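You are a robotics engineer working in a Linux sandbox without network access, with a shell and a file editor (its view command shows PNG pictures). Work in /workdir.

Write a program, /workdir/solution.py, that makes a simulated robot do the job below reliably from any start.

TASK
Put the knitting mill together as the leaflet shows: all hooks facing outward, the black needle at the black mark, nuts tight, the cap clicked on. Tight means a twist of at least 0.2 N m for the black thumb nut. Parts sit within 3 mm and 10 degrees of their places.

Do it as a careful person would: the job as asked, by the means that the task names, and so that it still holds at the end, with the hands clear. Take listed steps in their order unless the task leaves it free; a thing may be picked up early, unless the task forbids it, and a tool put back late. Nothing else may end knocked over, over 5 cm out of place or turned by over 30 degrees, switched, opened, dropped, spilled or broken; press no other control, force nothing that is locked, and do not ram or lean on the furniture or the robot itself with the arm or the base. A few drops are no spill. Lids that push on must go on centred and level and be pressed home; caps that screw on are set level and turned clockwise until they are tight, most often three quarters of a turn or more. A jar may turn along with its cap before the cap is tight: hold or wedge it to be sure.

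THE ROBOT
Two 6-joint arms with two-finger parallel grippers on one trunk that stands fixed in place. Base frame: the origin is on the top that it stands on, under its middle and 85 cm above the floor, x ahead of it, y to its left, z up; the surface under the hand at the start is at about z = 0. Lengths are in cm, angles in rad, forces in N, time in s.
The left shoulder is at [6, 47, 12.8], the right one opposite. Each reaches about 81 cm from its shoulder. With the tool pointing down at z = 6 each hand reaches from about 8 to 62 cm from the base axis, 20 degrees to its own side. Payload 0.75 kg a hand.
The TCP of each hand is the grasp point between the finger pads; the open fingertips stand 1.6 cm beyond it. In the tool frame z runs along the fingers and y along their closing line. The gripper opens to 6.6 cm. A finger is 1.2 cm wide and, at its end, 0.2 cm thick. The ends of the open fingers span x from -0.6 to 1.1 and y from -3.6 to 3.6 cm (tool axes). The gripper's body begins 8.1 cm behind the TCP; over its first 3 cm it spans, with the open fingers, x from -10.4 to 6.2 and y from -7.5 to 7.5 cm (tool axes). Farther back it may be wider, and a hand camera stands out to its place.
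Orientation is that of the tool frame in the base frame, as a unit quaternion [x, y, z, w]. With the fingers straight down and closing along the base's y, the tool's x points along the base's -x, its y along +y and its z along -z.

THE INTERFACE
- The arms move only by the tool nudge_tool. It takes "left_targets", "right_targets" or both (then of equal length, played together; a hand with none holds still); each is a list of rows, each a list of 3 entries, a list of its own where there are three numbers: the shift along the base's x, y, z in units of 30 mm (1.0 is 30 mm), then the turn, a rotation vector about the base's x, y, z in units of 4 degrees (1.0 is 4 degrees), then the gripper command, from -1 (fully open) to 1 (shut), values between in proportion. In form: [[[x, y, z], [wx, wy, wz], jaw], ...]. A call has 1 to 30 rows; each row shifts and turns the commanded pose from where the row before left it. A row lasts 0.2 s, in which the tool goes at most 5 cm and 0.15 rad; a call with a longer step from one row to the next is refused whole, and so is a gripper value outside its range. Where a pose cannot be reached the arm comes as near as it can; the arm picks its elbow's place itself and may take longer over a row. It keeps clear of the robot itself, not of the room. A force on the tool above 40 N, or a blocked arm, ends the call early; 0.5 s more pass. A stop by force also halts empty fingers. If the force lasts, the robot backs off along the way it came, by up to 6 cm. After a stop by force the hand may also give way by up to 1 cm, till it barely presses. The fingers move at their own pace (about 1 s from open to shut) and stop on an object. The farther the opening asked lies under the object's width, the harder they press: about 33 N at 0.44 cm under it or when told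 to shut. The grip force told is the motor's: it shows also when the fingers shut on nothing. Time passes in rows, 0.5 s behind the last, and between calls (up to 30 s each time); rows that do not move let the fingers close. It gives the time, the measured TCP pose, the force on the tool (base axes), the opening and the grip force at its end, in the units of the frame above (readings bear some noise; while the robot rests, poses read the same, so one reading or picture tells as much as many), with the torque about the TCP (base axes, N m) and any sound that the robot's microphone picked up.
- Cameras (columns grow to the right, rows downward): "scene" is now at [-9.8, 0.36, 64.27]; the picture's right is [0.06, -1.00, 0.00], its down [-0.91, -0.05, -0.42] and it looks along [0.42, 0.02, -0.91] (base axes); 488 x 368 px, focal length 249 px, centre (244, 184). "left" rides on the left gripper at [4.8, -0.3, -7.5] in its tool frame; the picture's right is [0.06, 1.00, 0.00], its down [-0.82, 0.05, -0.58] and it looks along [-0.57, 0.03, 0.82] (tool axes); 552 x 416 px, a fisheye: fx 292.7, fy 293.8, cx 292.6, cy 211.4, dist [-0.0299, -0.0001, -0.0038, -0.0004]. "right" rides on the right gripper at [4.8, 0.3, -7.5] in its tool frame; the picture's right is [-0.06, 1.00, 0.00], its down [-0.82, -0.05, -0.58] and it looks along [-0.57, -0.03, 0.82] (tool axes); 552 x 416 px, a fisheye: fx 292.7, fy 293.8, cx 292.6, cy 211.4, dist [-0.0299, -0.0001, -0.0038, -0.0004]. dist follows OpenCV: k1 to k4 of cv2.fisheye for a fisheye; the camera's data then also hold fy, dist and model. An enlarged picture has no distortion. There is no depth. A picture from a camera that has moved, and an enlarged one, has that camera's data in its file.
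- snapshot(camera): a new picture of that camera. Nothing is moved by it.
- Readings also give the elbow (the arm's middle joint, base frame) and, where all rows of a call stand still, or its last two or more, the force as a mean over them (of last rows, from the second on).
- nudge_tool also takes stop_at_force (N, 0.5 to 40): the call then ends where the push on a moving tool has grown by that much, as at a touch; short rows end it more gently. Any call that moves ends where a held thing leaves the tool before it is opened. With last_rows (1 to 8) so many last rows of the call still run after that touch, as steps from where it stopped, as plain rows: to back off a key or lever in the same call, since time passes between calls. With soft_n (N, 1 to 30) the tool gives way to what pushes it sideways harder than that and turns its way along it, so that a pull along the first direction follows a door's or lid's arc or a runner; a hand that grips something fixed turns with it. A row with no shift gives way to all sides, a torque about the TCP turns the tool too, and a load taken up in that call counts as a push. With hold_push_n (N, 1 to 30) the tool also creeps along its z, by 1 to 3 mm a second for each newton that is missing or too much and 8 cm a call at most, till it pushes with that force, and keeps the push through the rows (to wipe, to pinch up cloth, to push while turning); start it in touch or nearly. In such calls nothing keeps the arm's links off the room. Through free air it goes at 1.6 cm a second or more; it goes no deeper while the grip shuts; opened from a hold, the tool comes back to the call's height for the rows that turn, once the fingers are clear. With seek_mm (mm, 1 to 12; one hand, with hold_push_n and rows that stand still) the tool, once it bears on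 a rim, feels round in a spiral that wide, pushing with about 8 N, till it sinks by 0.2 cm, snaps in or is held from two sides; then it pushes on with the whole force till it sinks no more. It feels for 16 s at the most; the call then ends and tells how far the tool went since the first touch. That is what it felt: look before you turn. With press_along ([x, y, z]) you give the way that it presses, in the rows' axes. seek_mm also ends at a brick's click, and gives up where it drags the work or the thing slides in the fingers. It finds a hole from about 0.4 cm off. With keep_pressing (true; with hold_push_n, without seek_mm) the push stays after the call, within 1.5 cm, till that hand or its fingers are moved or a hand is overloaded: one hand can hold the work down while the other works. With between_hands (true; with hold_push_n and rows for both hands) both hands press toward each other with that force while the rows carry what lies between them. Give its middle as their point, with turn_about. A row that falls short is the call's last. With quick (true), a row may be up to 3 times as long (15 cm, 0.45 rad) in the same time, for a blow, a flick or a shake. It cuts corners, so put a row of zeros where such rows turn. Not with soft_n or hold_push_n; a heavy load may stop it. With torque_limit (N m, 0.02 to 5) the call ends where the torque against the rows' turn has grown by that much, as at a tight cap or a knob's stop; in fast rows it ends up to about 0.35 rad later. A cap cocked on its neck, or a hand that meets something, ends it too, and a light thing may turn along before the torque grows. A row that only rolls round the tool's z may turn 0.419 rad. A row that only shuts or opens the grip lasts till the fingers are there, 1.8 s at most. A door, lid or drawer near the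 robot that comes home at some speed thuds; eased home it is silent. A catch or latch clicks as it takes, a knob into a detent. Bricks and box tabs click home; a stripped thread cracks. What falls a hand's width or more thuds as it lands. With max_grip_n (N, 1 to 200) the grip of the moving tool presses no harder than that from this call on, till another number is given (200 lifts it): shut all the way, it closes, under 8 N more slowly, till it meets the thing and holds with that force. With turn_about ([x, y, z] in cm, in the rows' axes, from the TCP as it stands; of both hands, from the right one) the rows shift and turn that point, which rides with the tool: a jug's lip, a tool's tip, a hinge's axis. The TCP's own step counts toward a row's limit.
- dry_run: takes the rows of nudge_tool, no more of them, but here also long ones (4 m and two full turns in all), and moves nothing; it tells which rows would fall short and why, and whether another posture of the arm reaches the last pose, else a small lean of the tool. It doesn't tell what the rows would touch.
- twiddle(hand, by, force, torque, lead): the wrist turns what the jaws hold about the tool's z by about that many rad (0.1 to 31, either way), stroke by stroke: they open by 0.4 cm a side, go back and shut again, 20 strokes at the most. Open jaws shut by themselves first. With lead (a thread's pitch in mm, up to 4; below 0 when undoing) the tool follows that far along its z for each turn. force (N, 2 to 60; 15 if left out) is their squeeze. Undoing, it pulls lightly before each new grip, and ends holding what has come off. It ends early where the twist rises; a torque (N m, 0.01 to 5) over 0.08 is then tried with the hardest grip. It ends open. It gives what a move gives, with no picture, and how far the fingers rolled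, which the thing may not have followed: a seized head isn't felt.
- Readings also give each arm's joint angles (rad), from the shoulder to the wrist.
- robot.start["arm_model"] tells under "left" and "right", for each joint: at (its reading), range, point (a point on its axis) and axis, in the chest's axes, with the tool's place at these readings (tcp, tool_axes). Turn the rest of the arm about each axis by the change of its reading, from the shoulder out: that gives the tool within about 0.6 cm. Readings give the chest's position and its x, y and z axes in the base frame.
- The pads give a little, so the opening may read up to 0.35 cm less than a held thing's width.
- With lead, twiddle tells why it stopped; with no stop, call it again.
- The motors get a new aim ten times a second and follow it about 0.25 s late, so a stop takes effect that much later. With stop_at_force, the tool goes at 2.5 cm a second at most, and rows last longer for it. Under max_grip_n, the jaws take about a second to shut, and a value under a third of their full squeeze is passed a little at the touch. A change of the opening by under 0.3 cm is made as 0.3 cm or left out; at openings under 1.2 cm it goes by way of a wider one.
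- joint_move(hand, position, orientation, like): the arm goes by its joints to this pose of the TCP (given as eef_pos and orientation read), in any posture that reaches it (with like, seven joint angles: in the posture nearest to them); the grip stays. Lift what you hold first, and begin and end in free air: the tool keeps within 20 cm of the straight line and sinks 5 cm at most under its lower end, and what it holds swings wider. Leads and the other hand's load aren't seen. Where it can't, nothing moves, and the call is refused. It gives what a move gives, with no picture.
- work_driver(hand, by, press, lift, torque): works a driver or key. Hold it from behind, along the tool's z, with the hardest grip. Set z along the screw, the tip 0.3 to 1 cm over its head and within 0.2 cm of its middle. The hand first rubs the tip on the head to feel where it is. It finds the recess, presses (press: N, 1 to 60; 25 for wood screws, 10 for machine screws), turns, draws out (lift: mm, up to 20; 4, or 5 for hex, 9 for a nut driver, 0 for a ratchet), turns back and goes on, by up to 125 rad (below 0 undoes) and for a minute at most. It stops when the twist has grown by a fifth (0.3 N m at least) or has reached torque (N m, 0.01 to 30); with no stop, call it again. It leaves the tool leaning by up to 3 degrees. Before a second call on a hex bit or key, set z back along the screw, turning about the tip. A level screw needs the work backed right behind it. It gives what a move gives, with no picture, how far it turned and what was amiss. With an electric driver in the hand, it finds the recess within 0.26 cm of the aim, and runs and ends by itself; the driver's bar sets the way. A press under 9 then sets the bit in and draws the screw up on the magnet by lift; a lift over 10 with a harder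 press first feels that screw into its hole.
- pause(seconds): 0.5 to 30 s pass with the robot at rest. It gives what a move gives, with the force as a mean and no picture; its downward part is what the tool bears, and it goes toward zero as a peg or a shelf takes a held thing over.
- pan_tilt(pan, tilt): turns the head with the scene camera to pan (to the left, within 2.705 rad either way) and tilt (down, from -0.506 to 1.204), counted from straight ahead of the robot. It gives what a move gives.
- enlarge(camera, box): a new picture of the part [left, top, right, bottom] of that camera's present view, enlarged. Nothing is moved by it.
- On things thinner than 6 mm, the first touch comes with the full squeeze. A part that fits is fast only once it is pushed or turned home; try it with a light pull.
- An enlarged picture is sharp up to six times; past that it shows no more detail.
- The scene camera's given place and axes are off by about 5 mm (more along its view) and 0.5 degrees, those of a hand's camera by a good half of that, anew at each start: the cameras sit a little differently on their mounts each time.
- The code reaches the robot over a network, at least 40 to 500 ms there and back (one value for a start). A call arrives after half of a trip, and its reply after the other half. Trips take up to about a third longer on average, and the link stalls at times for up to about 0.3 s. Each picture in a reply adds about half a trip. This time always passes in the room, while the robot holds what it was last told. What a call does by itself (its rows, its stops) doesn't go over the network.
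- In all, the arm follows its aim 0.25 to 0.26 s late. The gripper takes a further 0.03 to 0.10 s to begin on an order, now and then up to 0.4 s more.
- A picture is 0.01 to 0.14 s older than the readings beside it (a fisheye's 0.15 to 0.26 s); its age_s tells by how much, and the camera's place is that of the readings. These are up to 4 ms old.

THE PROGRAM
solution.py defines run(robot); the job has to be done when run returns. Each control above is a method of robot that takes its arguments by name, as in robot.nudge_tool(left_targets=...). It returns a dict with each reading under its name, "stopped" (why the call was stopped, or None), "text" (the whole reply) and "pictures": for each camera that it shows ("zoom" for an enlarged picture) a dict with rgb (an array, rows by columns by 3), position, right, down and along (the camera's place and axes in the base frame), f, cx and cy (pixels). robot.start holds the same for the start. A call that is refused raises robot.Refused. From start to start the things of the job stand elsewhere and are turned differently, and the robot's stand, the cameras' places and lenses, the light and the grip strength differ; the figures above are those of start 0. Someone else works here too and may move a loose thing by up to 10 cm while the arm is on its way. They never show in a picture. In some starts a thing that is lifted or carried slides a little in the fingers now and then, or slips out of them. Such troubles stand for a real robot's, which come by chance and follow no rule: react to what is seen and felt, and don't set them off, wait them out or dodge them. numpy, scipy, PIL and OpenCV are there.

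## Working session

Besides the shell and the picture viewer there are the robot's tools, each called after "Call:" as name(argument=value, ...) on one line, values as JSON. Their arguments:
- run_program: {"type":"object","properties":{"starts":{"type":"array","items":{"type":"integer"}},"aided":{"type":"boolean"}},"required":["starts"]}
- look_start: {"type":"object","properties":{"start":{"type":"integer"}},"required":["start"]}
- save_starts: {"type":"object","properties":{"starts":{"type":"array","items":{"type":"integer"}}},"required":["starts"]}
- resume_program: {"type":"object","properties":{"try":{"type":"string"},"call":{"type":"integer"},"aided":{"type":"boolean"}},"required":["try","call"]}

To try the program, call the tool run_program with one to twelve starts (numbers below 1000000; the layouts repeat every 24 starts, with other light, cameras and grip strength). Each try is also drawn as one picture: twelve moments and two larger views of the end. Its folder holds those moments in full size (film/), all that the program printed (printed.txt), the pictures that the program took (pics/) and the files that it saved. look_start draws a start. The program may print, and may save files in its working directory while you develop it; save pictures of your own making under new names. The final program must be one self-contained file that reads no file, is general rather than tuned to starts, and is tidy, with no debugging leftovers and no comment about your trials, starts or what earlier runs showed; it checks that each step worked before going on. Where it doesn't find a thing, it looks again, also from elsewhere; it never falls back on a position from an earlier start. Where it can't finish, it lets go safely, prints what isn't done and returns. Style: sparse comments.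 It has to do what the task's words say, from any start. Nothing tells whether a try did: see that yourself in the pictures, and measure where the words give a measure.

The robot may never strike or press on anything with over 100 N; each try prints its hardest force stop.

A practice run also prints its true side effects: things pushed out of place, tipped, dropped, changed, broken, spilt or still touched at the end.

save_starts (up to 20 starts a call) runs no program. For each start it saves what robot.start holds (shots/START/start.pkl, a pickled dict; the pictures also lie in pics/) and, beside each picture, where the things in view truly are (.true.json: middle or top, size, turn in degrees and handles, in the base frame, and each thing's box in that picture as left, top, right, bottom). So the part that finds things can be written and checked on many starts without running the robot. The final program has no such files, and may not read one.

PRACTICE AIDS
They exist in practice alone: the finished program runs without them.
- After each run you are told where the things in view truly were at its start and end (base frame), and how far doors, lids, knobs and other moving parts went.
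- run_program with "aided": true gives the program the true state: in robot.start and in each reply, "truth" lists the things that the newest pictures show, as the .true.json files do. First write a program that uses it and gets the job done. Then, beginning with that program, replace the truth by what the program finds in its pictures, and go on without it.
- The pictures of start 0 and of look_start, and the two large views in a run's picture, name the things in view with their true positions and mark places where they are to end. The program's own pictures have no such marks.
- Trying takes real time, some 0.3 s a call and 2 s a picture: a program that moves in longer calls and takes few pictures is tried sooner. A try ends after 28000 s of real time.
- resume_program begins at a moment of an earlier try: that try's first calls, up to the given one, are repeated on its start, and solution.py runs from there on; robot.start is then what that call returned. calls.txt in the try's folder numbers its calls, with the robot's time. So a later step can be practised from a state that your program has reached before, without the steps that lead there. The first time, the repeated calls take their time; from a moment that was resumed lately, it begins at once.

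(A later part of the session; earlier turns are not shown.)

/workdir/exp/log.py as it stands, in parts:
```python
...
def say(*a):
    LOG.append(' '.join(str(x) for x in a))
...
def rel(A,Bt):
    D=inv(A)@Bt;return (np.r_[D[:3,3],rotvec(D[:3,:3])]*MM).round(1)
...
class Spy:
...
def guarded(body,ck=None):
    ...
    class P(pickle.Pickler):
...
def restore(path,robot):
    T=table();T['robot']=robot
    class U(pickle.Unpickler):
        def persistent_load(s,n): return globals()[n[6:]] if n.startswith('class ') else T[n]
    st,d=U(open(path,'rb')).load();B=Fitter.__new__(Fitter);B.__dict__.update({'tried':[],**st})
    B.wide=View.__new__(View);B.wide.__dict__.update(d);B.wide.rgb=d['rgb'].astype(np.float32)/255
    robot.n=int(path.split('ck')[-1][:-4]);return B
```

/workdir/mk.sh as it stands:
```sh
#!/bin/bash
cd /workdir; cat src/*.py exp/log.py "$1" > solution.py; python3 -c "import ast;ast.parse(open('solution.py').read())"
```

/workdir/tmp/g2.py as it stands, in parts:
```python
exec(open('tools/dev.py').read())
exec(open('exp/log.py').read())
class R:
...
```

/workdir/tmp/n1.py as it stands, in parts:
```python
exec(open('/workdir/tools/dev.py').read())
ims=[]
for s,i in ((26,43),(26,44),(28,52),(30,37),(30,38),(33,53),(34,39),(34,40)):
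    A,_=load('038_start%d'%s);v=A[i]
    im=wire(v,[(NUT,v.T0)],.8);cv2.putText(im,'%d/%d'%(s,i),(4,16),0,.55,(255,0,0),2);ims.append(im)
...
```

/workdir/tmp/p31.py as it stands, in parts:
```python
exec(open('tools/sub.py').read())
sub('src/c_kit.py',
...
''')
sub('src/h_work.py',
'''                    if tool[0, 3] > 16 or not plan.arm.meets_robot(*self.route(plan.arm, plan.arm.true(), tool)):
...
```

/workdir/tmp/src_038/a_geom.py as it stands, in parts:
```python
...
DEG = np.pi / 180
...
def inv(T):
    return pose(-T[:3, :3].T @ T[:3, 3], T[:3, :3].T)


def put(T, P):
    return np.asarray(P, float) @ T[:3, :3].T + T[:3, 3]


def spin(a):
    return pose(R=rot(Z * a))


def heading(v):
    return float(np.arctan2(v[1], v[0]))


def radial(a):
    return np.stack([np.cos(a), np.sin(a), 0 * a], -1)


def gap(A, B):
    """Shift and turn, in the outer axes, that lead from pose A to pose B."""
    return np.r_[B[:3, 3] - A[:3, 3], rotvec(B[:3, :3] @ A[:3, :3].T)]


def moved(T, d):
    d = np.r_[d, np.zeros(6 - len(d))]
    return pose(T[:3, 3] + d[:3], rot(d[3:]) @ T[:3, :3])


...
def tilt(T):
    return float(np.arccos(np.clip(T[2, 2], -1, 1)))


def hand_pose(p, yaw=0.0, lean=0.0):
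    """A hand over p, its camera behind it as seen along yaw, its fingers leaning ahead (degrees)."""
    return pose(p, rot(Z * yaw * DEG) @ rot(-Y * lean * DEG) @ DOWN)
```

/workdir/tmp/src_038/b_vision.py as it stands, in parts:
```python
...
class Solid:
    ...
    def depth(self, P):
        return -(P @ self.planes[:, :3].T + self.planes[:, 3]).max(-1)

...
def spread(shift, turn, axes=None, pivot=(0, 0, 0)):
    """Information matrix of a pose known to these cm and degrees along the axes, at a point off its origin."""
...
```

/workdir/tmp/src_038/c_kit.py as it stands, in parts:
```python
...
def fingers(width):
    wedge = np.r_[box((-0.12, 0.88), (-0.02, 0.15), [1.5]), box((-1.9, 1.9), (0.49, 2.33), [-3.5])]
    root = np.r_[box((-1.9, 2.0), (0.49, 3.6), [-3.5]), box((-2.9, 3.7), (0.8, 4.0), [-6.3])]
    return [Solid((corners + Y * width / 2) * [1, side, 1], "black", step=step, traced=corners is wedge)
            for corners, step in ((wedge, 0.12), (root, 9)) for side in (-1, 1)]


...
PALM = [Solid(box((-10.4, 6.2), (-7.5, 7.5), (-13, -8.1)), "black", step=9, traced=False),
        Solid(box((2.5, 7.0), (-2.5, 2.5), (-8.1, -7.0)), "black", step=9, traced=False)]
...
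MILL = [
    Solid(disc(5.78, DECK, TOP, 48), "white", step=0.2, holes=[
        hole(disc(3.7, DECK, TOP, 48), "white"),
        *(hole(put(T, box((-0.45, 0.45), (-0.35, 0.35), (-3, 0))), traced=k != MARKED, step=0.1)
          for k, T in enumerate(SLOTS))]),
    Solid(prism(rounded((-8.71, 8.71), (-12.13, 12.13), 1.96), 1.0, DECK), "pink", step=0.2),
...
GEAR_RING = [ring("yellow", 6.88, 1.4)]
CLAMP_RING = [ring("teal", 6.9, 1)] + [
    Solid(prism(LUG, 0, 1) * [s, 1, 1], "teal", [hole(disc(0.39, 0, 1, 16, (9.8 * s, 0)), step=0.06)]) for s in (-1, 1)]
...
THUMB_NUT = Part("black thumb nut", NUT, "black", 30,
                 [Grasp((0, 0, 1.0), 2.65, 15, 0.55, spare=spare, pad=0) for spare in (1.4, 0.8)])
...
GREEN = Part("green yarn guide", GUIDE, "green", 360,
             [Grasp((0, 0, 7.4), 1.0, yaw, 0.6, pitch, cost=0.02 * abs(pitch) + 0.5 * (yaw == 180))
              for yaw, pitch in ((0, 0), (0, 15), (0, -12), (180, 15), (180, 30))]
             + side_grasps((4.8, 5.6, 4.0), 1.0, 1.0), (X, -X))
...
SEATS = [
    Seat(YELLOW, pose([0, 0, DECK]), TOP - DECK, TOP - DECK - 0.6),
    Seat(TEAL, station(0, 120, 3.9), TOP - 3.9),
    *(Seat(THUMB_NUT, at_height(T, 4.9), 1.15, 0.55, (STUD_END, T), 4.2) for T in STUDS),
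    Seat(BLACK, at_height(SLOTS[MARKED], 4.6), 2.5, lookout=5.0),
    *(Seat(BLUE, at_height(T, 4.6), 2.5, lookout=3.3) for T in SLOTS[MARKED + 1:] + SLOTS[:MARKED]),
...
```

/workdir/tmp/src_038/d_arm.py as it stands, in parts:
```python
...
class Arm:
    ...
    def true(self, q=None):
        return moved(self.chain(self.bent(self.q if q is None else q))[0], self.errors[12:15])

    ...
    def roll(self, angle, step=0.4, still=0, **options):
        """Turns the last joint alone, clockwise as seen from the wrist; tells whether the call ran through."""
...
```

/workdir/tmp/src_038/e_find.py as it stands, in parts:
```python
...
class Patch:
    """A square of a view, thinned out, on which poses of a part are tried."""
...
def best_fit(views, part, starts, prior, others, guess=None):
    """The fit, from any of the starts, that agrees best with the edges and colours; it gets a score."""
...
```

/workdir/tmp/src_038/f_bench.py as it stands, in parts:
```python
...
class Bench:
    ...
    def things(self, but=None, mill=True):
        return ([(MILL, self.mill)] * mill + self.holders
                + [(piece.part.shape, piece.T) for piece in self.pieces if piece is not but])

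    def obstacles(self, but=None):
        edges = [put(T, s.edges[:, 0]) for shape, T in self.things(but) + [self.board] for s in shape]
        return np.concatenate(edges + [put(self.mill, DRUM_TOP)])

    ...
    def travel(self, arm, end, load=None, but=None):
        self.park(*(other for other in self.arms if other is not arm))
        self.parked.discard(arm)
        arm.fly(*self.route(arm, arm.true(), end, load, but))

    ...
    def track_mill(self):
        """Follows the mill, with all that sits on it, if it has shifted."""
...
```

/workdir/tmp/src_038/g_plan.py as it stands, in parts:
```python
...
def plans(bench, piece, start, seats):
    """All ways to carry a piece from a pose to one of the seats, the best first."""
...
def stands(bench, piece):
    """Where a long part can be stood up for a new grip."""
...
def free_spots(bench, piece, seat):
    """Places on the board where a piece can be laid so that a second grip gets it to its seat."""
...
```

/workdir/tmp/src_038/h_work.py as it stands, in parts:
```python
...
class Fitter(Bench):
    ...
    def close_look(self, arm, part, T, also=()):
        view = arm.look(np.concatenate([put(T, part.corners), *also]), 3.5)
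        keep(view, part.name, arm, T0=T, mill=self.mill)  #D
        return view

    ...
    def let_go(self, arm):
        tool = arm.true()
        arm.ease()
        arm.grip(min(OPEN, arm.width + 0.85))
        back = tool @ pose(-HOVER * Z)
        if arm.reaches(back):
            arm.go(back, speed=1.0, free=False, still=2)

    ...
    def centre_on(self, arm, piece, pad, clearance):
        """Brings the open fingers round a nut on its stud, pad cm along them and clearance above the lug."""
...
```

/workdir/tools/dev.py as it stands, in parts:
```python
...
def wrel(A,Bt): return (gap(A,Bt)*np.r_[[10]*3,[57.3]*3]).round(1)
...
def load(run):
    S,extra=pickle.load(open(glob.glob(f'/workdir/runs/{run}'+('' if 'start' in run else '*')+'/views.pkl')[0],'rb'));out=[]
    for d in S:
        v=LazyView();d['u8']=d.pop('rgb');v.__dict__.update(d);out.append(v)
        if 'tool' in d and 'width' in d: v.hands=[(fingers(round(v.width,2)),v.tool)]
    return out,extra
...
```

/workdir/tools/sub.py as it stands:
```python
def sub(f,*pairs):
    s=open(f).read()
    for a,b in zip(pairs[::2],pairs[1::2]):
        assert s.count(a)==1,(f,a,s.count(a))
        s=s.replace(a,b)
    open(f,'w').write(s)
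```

```bash
cd /workdir && python3 - <<'EOF'
exec(open('tools/sub.py').read())
sub('src/h_work.py',
'''        tool = arm.true()
        starts = [moved(T, s * (tool[:3, 3] - T[:3, 3]) * [1, 1, 0]) @ spin(a * DEG) for a in (-10, 0, 10) for s in (0, 1)]
        fit = best_fit([self.close_look(arm, THUMB_NUT, T)], THUMB_NUT, starts, spread([0.3, 0.3, 0.1], [0.5, 0.5, 15]),
                       self.things(piece))
''','''        tool, view, others = arm.true(), self.close_look(arm, THUMB_NUT, T), self.things(piece)
        near = max((moved(T, shift) for shift in itertools.product(np.arange(-0.9, 1, 0.15), repeat=2)),
                   key=Patch(view, THUMB_NUT, put(T, Z), others).overlap)
        starts = [S @ spin(a * DEG) for a in (-10, 0, 10) for S in (T, near)]
        fit = best_fit([view], THUMB_NUT, starts, spread([0.3, 0.3, 0.1], [0.5, 0.5, 15]), others)
''')
EOF
cat > tmp/n2.py <<'EOF'
exec(open('/workdir/tools/dev.py').read())
import re
for s in (26,28,30,33,34,24):
    A,_=load('038_start%d'%s);L=open('runs/038_start%d/log.txt'%s).read()
    out=[]
    for i,sc,sh in re.findall(r'\[(\d+) black thumb nut\]\n  centre (\S+) (\S+)',L):
        v=A[int(i)];T=v.T0;others=[(MILL,v.mill),(CLAMP_RING,v.mill@SEATS[1].T),(GEAR_RING,v.mill@SEATS[0].T)]
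        near=max((moved(T,shift) for shift in itertools.product(np.arange(-0.9,1,0.15),repeat=2)),key=Patch(v,THUMB_NUT,put(T,Z),others).overlap)
        f=best_fit([v],THUMB_NUT,[S@spin(a*DEG) for a in (-10,0,10) for S in (T,near)],spread([0.3,0.3,0.1],[0.5,0.5,15]),others)
        out.append('%s>%.2f'%(sh,f.share)+('' if float(sh)>.3 and f.share>.3 else str((wrel(T,near)[:2],wrel(T,f.T)[:2]))))
    print(s,' '.join(out))
EOF
python3 tmp/n2.py; ls runs/038_start28/ck*.pkl | head -30 | tr '\n' ' '
```

```text
26 0.48>0.48 0.49>0.49 0.49>0.47 0.44>0.44 0.47>0.46 0.20>0.45(array([-6., -3.]), array([-5.2, -3.4])) 0.47>0.46 0.41>0.41 0.42>0.42 0.41>0.41 0.41>0.41 0.41>0.41 0.58>0.57 0.52>0.52
28 0.44>0.44 0.48>0.48 0.46>0.46 0.34>0.33 0.39>0.39 0.37>0.37 0.35>0.35 0.36>0.37 0.46>0.46 0.09>0.47(array([1.5, 3. ]), array([0.7, 3.7])) 0.40>0.39 0.51>0.51 0.48>0.49 0.50>0.51
30 0.53>0.53 0.49>0.49 0.10>0.46(array([-4.5, -3. ]), array([-4.1, -3. ])) 0.48>0.48 0.40>0.40 0.42>0.42 0.39>0.39 0.41>0.41 0.54>0.55
33 0.54>0.54 0.50>0.49 0.53>0.52 0.49>0.48 0.44>0.44 0.52>0.52 0.51>0.52 0.49>0.49 0.47>0.47 0.47>0.48 0.04>0.49(array([0., 6.]), array([-0.8,  5.3])) 0.50>0.50 0.55>0.56
34 0.53>0.53 0.55>0.55 0.48>0.48 0.40>0.11(array([-7.5,  0. ]), array([-7. , -0.7])) 0.12>0.12(array([-9., -3.]), array([-8.2, -2.5])) 0.46>0.46 0.51>0.51 0.47>0.46 0.47>0.47 0.43>0.43 0.44>0.44 0.50>0.50 0.51>0.51
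24 0.55>0.56 0.57>0.57 0.46>0.43 0.41>0.04(array([-9., -6.]), array([-7.6, -5.4])) 0.46>0.46 0.43>0.43 0.48>0.48 0.56>0.57
runs/038_start28/ck191.pkl runs/038_start28/ck302.pkl runs/038_start28/ck315.pkl runs/038_start28/ck452.pkl runs/038_start28/ck475.pkl runs/038_start28/ck49.pkl runs/038_start28/ck501.pkl runs/038_start28/ck523.pkl runs/038_start28/ck548.pkl runs/038_start28/ck574.pkl runs/038_start28/ck601.pkl runs/038_start28/ck624.pkl runs/038_start28/ck650.pkl runs/038_start28/ck676.pkl runs/038_start28/ck69.pkl runs/038_start28/ck702.pkl runs/038_start28/ck72.pkl runs/038_start28/ck723.pkl runs/038_start28/ck747.pkl runs/038_start28/ck776.pkl runs/038_start28/ck812.pkl runs/038_start28/ck850.pkl runs/038_start28/ck872.pkl runs/038_start28/ck896.pkl runs/038_start28/ck96.pkl 
```

```bash
cd /workdir && cat > tmp/n2.py <<'EOF'
exec(open('/workdir/tools/dev.py').read())
import re,time
for s in (26,28,30,33,34,24,25,27,29,32,35,36):
    A,_=load('038_start%d'%s);L=open('runs/038_start%d/log.txt'%s).read()
    out=[];t=time.time()
    for i,sc,sh in re.findall(r'\[(\d+) black thumb nut\]\n  centre (\S+) (\S+)',L):
        v=A[int(i)];T=v.T0;others=[(MILL,v.mill),(CLAMP_RING,v.mill@SEATS[1].T),(GEAR_RING,v.mill@SEATS[0].T)]
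        under=(v.tool[:3,3]-T[:3,3])[:2]
        shifts=[(0,0),under,*(under+0.35*radial(a*DEG)[:2] for a in range(0,360,60))]
        f=best_fit([v],THUMB_NUT,[moved(T,s_)@spin(a*DEG) for a in (-10,0,10) for s_ in shifts],spread([0.3,0.3,0.1],[0.5,0.5,15]),others)
        out.append('%s>%.2f'%(sh,f.share)+('' if float(sh)>.3 and f.share>.3 else str(wrel(T,f.T)[:2])))
    print(s,' '.join(out),'%.1fs each'%((time.time()-t)/len(out)))
EOF
python3 tmp/n2.py
```

```text
26 0.48>0.48 0.49>0.49 0.49>0.47 0.44>0.44 0.47>0.46 0.20>0.45[-5.2 -3.4] 0.47>0.47 0.41>0.41 0.42>0.43 0.41>0.42 0.41>0.41 0.41>0.41 0.58>0.58 0.52>0.52 0.9s each
28 0.44>0.48 0.48>0.48 0.46>0.46 0.34>0.34 0.39>0.39 0.37>0.37 0.35>0.35 0.36>0.37 0.46>0.46 0.09>0.47[0.7 3.7] 0.40>0.39 0.51>0.52 0.48>0.49 0.50>0.51 0.9s each
30 0.53>0.53 0.49>0.50 0.10>0.45[-4.1 -3. ] 0.48>0.48 0.40>0.40 0.42>0.43 0.39>0.39 0.41>0.41 0.54>0.55 0.9s each
33 0.54>0.54 0.50>0.50 0.53>0.52 0.49>0.48 0.44>0.44 0.52>0.52 0.51>0.52 0.49>0.50 0.47>0.46 0.47>0.48 0.04>0.50[-0.8  5.3] 0.50>0.50 0.55>0.57 1.0s each
34 0.53>0.54 0.55>0.55 0.48>0.48 0.40>0.40 0.12>0.41[-5.  -3.7] 0.46>0.46 0.51>0.51 0.47>0.46 0.47>0.47 0.43>0.43 0.44>0.46 0.50>0.50 0.51>0.51 1.0s each
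24 0.55>0.55 0.57>0.57 0.46>0.43 0.41>0.42 0.46>0.46 0.43>0.44 0.48>0.48 0.56>0.57 0.9s each
25 0.48>0.48 0.47>0.47 0.45>0.45 0.45>0.45 0.42>0.42 0.42>0.42 0.45>0.45 0.55>0.55 1.0s each
27 0.48>0.47 0.45>0.46 0.38>0.40 0.35>0.35 0.42>0.42 0.41>0.41 0.43>0.43 0.49>0.50 0.53>0.53 1.0s each
29 0.53>0.53 0.48>0.48 0.46>0.46 0.46>0.45 0.46>0.40 0.43>0.32 0.45>0.36 0.52>0.53 1.0s each
32 0.54>0.54 0.49>0.49 0.44>0.44 0.37>0.37 0.38>0.38 0.33>0.33 0.36>0.35 0.49>0.49 0.44>0.49 1.1s each
35 0.50>0.50 0.49>0.50 0.49>0.49 0.42>0.43 0.46>0.46 0.47>0.48 0.46>0.47 0.44>0.44 0.47>0.47 0.50>0.50 1.0s each
36 0.45>0.45 0.45>0.45 0.44>0.44 0.38>0.39 0.51>0.51 0.42>0.42 0.46>0.46 0.52>0.54 1.1s each
```

```bash
cd /workdir && python3 - <<'EOF'
exec(open('tools/sub.py').read())
sub('src/h_work.py',
'''        tool, view, others = arm.true(), self.close_look(arm, THUMB_NUT, T), self.things(piece)
        near = max((moved(T, shift) for shift in itertools.product(np.arange(-0.9, 1, 0.15), repeat=2)),
                   key=Patch(view, THUMB_NUT, put(T, Z), others).overlap)
        starts = [S @ spin(a * DEG) for a in (-10, 0, 10) for S in (T, near)]
        fit = best_fit([view], THUMB_NUT, starts, spread([0.3, 0.3, 0.1], [0.5, 0.5, 15]), others)
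''','''        tool = arm.true()
        under = moved(T, gap(T, tool)[:2])
        places = [T, under, *(moved(under, 0.35 * radial(a * DEG)) for a in range(0, 360, 60))]
        starts = [place @ spin(a * DEG) for a in (-10, 0, 10) for place in places]
        fit = best_fit([self.close_look(arm, THUMB_NUT, T)], THUMB_NUT, starts, spread([0.3, 0.3, 0.1], [0.5, 0.5, 15]),
                       self.things(piece))
''')
EOF
cat > exp/e34.py <<'EOF'
def body(B,robot):
    arm=B.arms[0];piece=[p for p in B.pieces if p.seat is SEATS[3]][0]
    arm.jaw=4.1
    B.travel(arm, hand_pose(put(B.mill @ piece.seat.T, 4 * Z), -70 * arm.sign), but=piece)
    for name,pad,clr,grip,step,still in (('air',.35,.35,None,.03,3),('A',.35,.35,0,.03,3),('pad.1',.1,.35,0,.03,3),('pad.6',.6,.35,0,.03,3),('deep',.35,.12,0,.03,3),('shallow',.35,.7,0,.03,3),('quick',.35,.35,0,.06,0),('air',.35,.35,None,.06,0),('A',.35,.35,0,.03,3)):
        arm.grip(4.1)
        arm.roll(-1.5 - arm.q[5] * arm.spin, still=3)
        tool=B.centre_on(arm,piece,pad,clr)
        if grip is not None: arm.grip(0,200)
        L=[];W=[]
        for i in range(38 if still else 22):
            arm.roll(step,still=still);L.append(arm.reply['left_torque'][2]);W.append(arm.width)
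        L=np.array(L);m=np.convolve(L,np.ones(4)/4,'valid')
        say('@',name,'force',arm.reply['left_grasp_force'],'mean %.3f peak4 %.3f'%(L[3:].mean(),m.max()),'w',min(W),max(W),wrel(tool,arm.true())[:3],'\n@   ',' '.join('%d'%round(100*x) for x in L))
        arm.roll(-0.03)
    B.let_go(arm);B.track_mill()
run=guarded(body,'/workdir/runs/038_start28/ck315.pkl')
EOF
./mk.sh exp/e34.py; tail -3 <(head -316 runs/038_start28/calls.txt)
```

```text
314 535.7 s enlarge
315 536.8 s enlarge
316 541.8 s nudge_tool
```

Call:
resume_program(try="038_start28", call=315)

```text
start 28: the program ran to its end; ended at 801 s after 196 calls; force stops 0; side effects: mill nut is still touched; picture: runs/039_start28/film.png
truly, at the start (base frame, cm): yellow gear ring middle [31.6, 26.0, 1.6], turned 78.0 degrees; teal clamp ring middle [24.8, -24.0, 1.4], turned -50.0 degrees; black hook needle middle [11.0, 21.4, 4.5], turned 180.0 degrees; blue hook needle middle [11.0, 17.8, 4.5], turned 180.0 degrees; blue hook needle middle [11.0, 14.2, 4.5], turned 180.0 degrees; blue hook needle middle [11.0, -21.4, 4.5], turned 180.0 degrees; blue hook needle middle [11.0, -25.0, 4.5], turned 180.0 degrees; blue hook needle middle [11.0, -28.6, 4.5], turned 180.0 degrees; blue hook needle middle [11.0, -32.2, 4.5], turned 180.0 degrees; blue hook needle middle [11.0, 32.2, 4.5], turned 180.0 degrees; blue hook needle middle [11.0, 28.6, 4.5], turned 180.0 degrees; blue hook needle middle [11.0, 25.0, 4.5], turned 180.0 degrees; white crank wheel middle [10.9, -2.8, 4.2], turned -90.0 degrees; green yarn guide middle [21.2, 24.6, 1.5], turned 4.0 degrees; orange row counter middle [1.6, 34.6, 1.1], turned 154.0 degrees; black thumb nut middle [11.1, 9.2, 1.7],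 turned -90.0 degrees
truly, at the end (base frame, cm): yellow gear ring middle [23.5, 0.9, 3.0], turned 94.0 degrees; teal clamp ring middle [23.6, 0.9, 4.4], turned -63.0 degrees; black hook needle middle [11.1, 21.4, 4.5], turned 180.0 degrees; blue hook needle middle [11.1, 17.8, 4.5], turned 180.0 degrees; blue hook needle middle [11.1, 14.2, 4.5], turned 180.0 degrees; blue hook needle middle [11.0, -14.2, 4.5], turned 180.0 degrees; blue hook needle middle [11.0, -17.8, 4.5], turned 180.0 degrees; blue hook needle middle [11.0, -21.4, 4.5], turned 180.0 degrees; blue hook needle middle [11.0, -25.0, 4.5], turned 180.0 degrees; blue hook needle middle [11.0, -28.6, 4.5], turned 180.0 degrees; blue hook needle middle [11.0, -32.2, 4.5], turned 180.0 degrees; blue hook needle middle [11.1, 32.2, 4.5], turned 180.0 degrees; blue hook needle middle [11.1, 28.6, 4.5], turned 180.0 degrees; blue hook needle middle [11.1, 25.0, 4.5], turned 180.0 degrees; white crank wheel middle [10.9, -2.8, 4.2], turned -90.0 degrees; green yarn guide middle [21.3, 24.6, 1.5], turned 4.0 degrees
Traceback (most recent call last):
  File "solution.py", line 1891, in run
    try: body(B,robot)
         ~~~~^^^^^^^^^
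  File "solution.py", line 1928, in body
    tool=B.centre_on(arm,piece,pad,clr)
  File "solution.py", line 1705, in centre_on
    raise Trouble("the nut is not on its stud")
<run_path>.Trouble: the nut is not on its stud
```

```bash
cd /workdir && grep -E "^@|centre|\[" runs/039_start28/log.txt | grep -v sink | cut -c1-200
```

```text
   [0 black thumb nut]
  centre 0.78 0.57 0.83 [ 0.   0.2 -0.6 -0.2  0.7 -8.9] [ 0.3 -2.4]
@ air force 0.1 mean 0.029 peak4 0.075 w 4.07 4.07 [-0.4  0.2  0.6] 
@    1 1 1 -1 1 2 -4 -1 5 1 1 2 -2 2 1 5 -2 3 -1 6 1 1 5 6 1 6 0 4 6 2 5 5 10 5 10 4 7 6
   [1 black thumb nut]
  centre 0.73 0.49 0.86 [-0.1  0.2 -0.5 -0.2  0.9 -8.9] [-3.5 -2.1]
@ A force 23.3 mean 0.192 peak4 0.253 w 2.55 2.6 [-2.   0.2  1.5] 
@    14 16 20 16 21 13 19 22 25 20 27 29 23 21 27 17 14 15 9 8 8 17 22 18 25 18 20 20 21 22 15 12 18 11 22 21 30 25
   [2 black thumb nut]
  centre 0.73 0.46 0.85 [ 1.   1.3 -0.6 -0.1  0.8 16.2] [-0.9 -0.1]
@ pad.1 force 23.1 mean 0.231 peak4 0.305 w 2.51 2.58 [-2.2  1.5  0.3] 
@    22 21 22 19 15 24 11 17 8 18 13 31 25 24 24 36 32 30 17 17 22 26 21 31 30 31 16 17 23 18 14 19 26 30 31 27 27 37
   [3 black thumb nut]
  centre 0.79 0.56 0.87 [ 2.6 -0.6 -0.5 -0.6  0.7 10.8] [ 1.3 -0.6]
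@ pad.6 force 22.7 mean 0.228 peak4 0.350 w 2.3 2.58 [ 1.5 -4.5  1.2] 
@    14 16 23 29 23 26 25 26 24 22 18 22 24 26 31 33 38 34 34 34 32 15 16 21 23 18 24 25 24 31 8 8 16 12 16 28 7 5
   [4 black thumb nut]
  centre 0.30 0.02 0.58 [-0.4  2.   0.6  0.   0.  -2.4] [-11.8  -0.7]
    tool=B.centre_on(arm,piece,pad,clr)
  File "solution.py", line 1705, in centre_on
```

```bash
cd /workdir && cat > exp/e34.py <<'EOF'
def body(B,robot):
    arm=B.arms[0];piece=[p for p in B.pieces if p.seat is SEATS[3]][0]
    arm.jaw=4.1
    B.travel(arm, hand_pose(put(B.mill @ piece.seat.T, 4 * Z), -70 * arm.sign), but=piece)
    for pad,clr,step in ((.35,.35,.04),(.35,.35,.12),(.35,.35,.4),(.2,.35,.04),(.2,.35,.12),(.35,.15,.12),(.2,.6,.12)):
        out=[]
        for limit in (0.16,0.2,0.24,0.28,0.32,0.38):
            arm.grip(4.1)
            arm.roll(-1.5 - arm.q[5] * arm.spin, still=3)
            tool=B.centre_on(arm,piece,pad,clr)
            arm.grip(0,200);q=arm.q[5]
            ran=arm.roll(1.15,step,torque_limit=limit)
            out.append('%.2f:%s(%.2f,%.2f,%.2f)'%(limit,'ran' if ran else 'STOP',abs(arm.q[5]-q),arm.reply['left_torque'][2],arm.width))
            arm.roll(-0.03)
            if ran and limit>0.25: break
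        say('@',pad,clr,step,' '.join(out))
        arm.grip(4.1)
    B.let_go(arm);B.track_mill()
run=guarded(body,'/workdir/runs/038_start28/ck315.pkl')
EOF
./mk.sh exp/e34.py
```

```text
(no output)
```

Call:
resume_program(try="038_start28", call=315)

```text
start 28: the program ran to its end; ended at 974 s after 311 calls; force stops 0; side effects: none; picture: runs/040_start28/film.png
truly, at the start (base frame, cm): yellow gear ring middle [31.6, 26.0, 1.6], turned 78.0 degrees; teal clamp ring middle [24.8, -24.0, 1.4], turned -50.0 degrees; black hook needle middle [11.0, 21.4, 4.5], turned 180.0 degrees; blue hook needle middle [11.0, 17.8, 4.5], turned 180.0 degrees; blue hook needle middle [11.0, 14.2, 4.5], turned 180.0 degrees; blue hook needle middle [11.0, -21.4, 4.5], turned 180.0 degrees; blue hook needle middle [11.0, -25.0, 4.5], turned 180.0 degrees; blue hook needle middle [11.0, -28.6, 4.5], turned 180.0 degrees; blue hook needle middle [11.0, -32.2, 4.5], turned 180.0 degrees; blue hook needle middle [11.0, 32.2, 4.5], turned 180.0 degrees; blue hook needle middle [11.0, 28.6, 4.5], turned 180.0 degrees; blue hook needle middle [11.0, 25.0, 4.5], turned 180.0 degrees; white crank wheel middle [10.9, -2.8, 4.2], turned -90.0 degrees; green yarn guide middle [21.2, 24.6, 1.5], turned 4.0 degrees; orange row counter middle [1.6, 34.6, 1.1], turned 154.0 degrees; black thumb nut middle [11.1, 9.2, 1.7], turned -90.0 degrees
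truly, at the end (base frame, cm): yellow gear ring middle [23.9, 0.6, 3.0], turned 95.0 degrees; teal clamp ring middle [24.0, 0.6, 4.4], turned -62.0 degrees; black hook needle middle [11.1, 21.4, 4.5], turned 180.0 degrees; blue hook needle middle [11.1, 17.8, 4.5], turned 180.0 degrees; blue hook needle middle [11.1, 14.2, 4.5], turned 180.0 degrees; blue hook needle middle [11.1, -14.2, 4.5], turned 180.0 degrees; blue hook needle middle [11.1, -17.8, 4.5], turned 180.0 degrees; blue hook needle middle [11.1, -21.4, 4.5], turned 180.0 degrees; blue hook needle middle [11.1, -25.0, 4.5], turned 180.0 degrees; blue hook needle middle [11.1, -28.6, 4.5], turned 180.0 degrees; blue hook needle middle [11.0, -32.2, 4.5], turned 180.0 degrees; blue hook needle middle [11.1, 32.2, 4.5], turned 180.0 degrees; blue hook needle middle [11.1, 28.6, 4.5], turned 180.0 degrees; blue hook needle middle [11.1, 25.0, 4.5], turned 180.0 degrees; white crank wheel middle [10.9, -2.8, 4.2], turned -90.0 degrees; green yarn guide middle [21.3, 24.6, 1.5], turned 4.0 degrees
```

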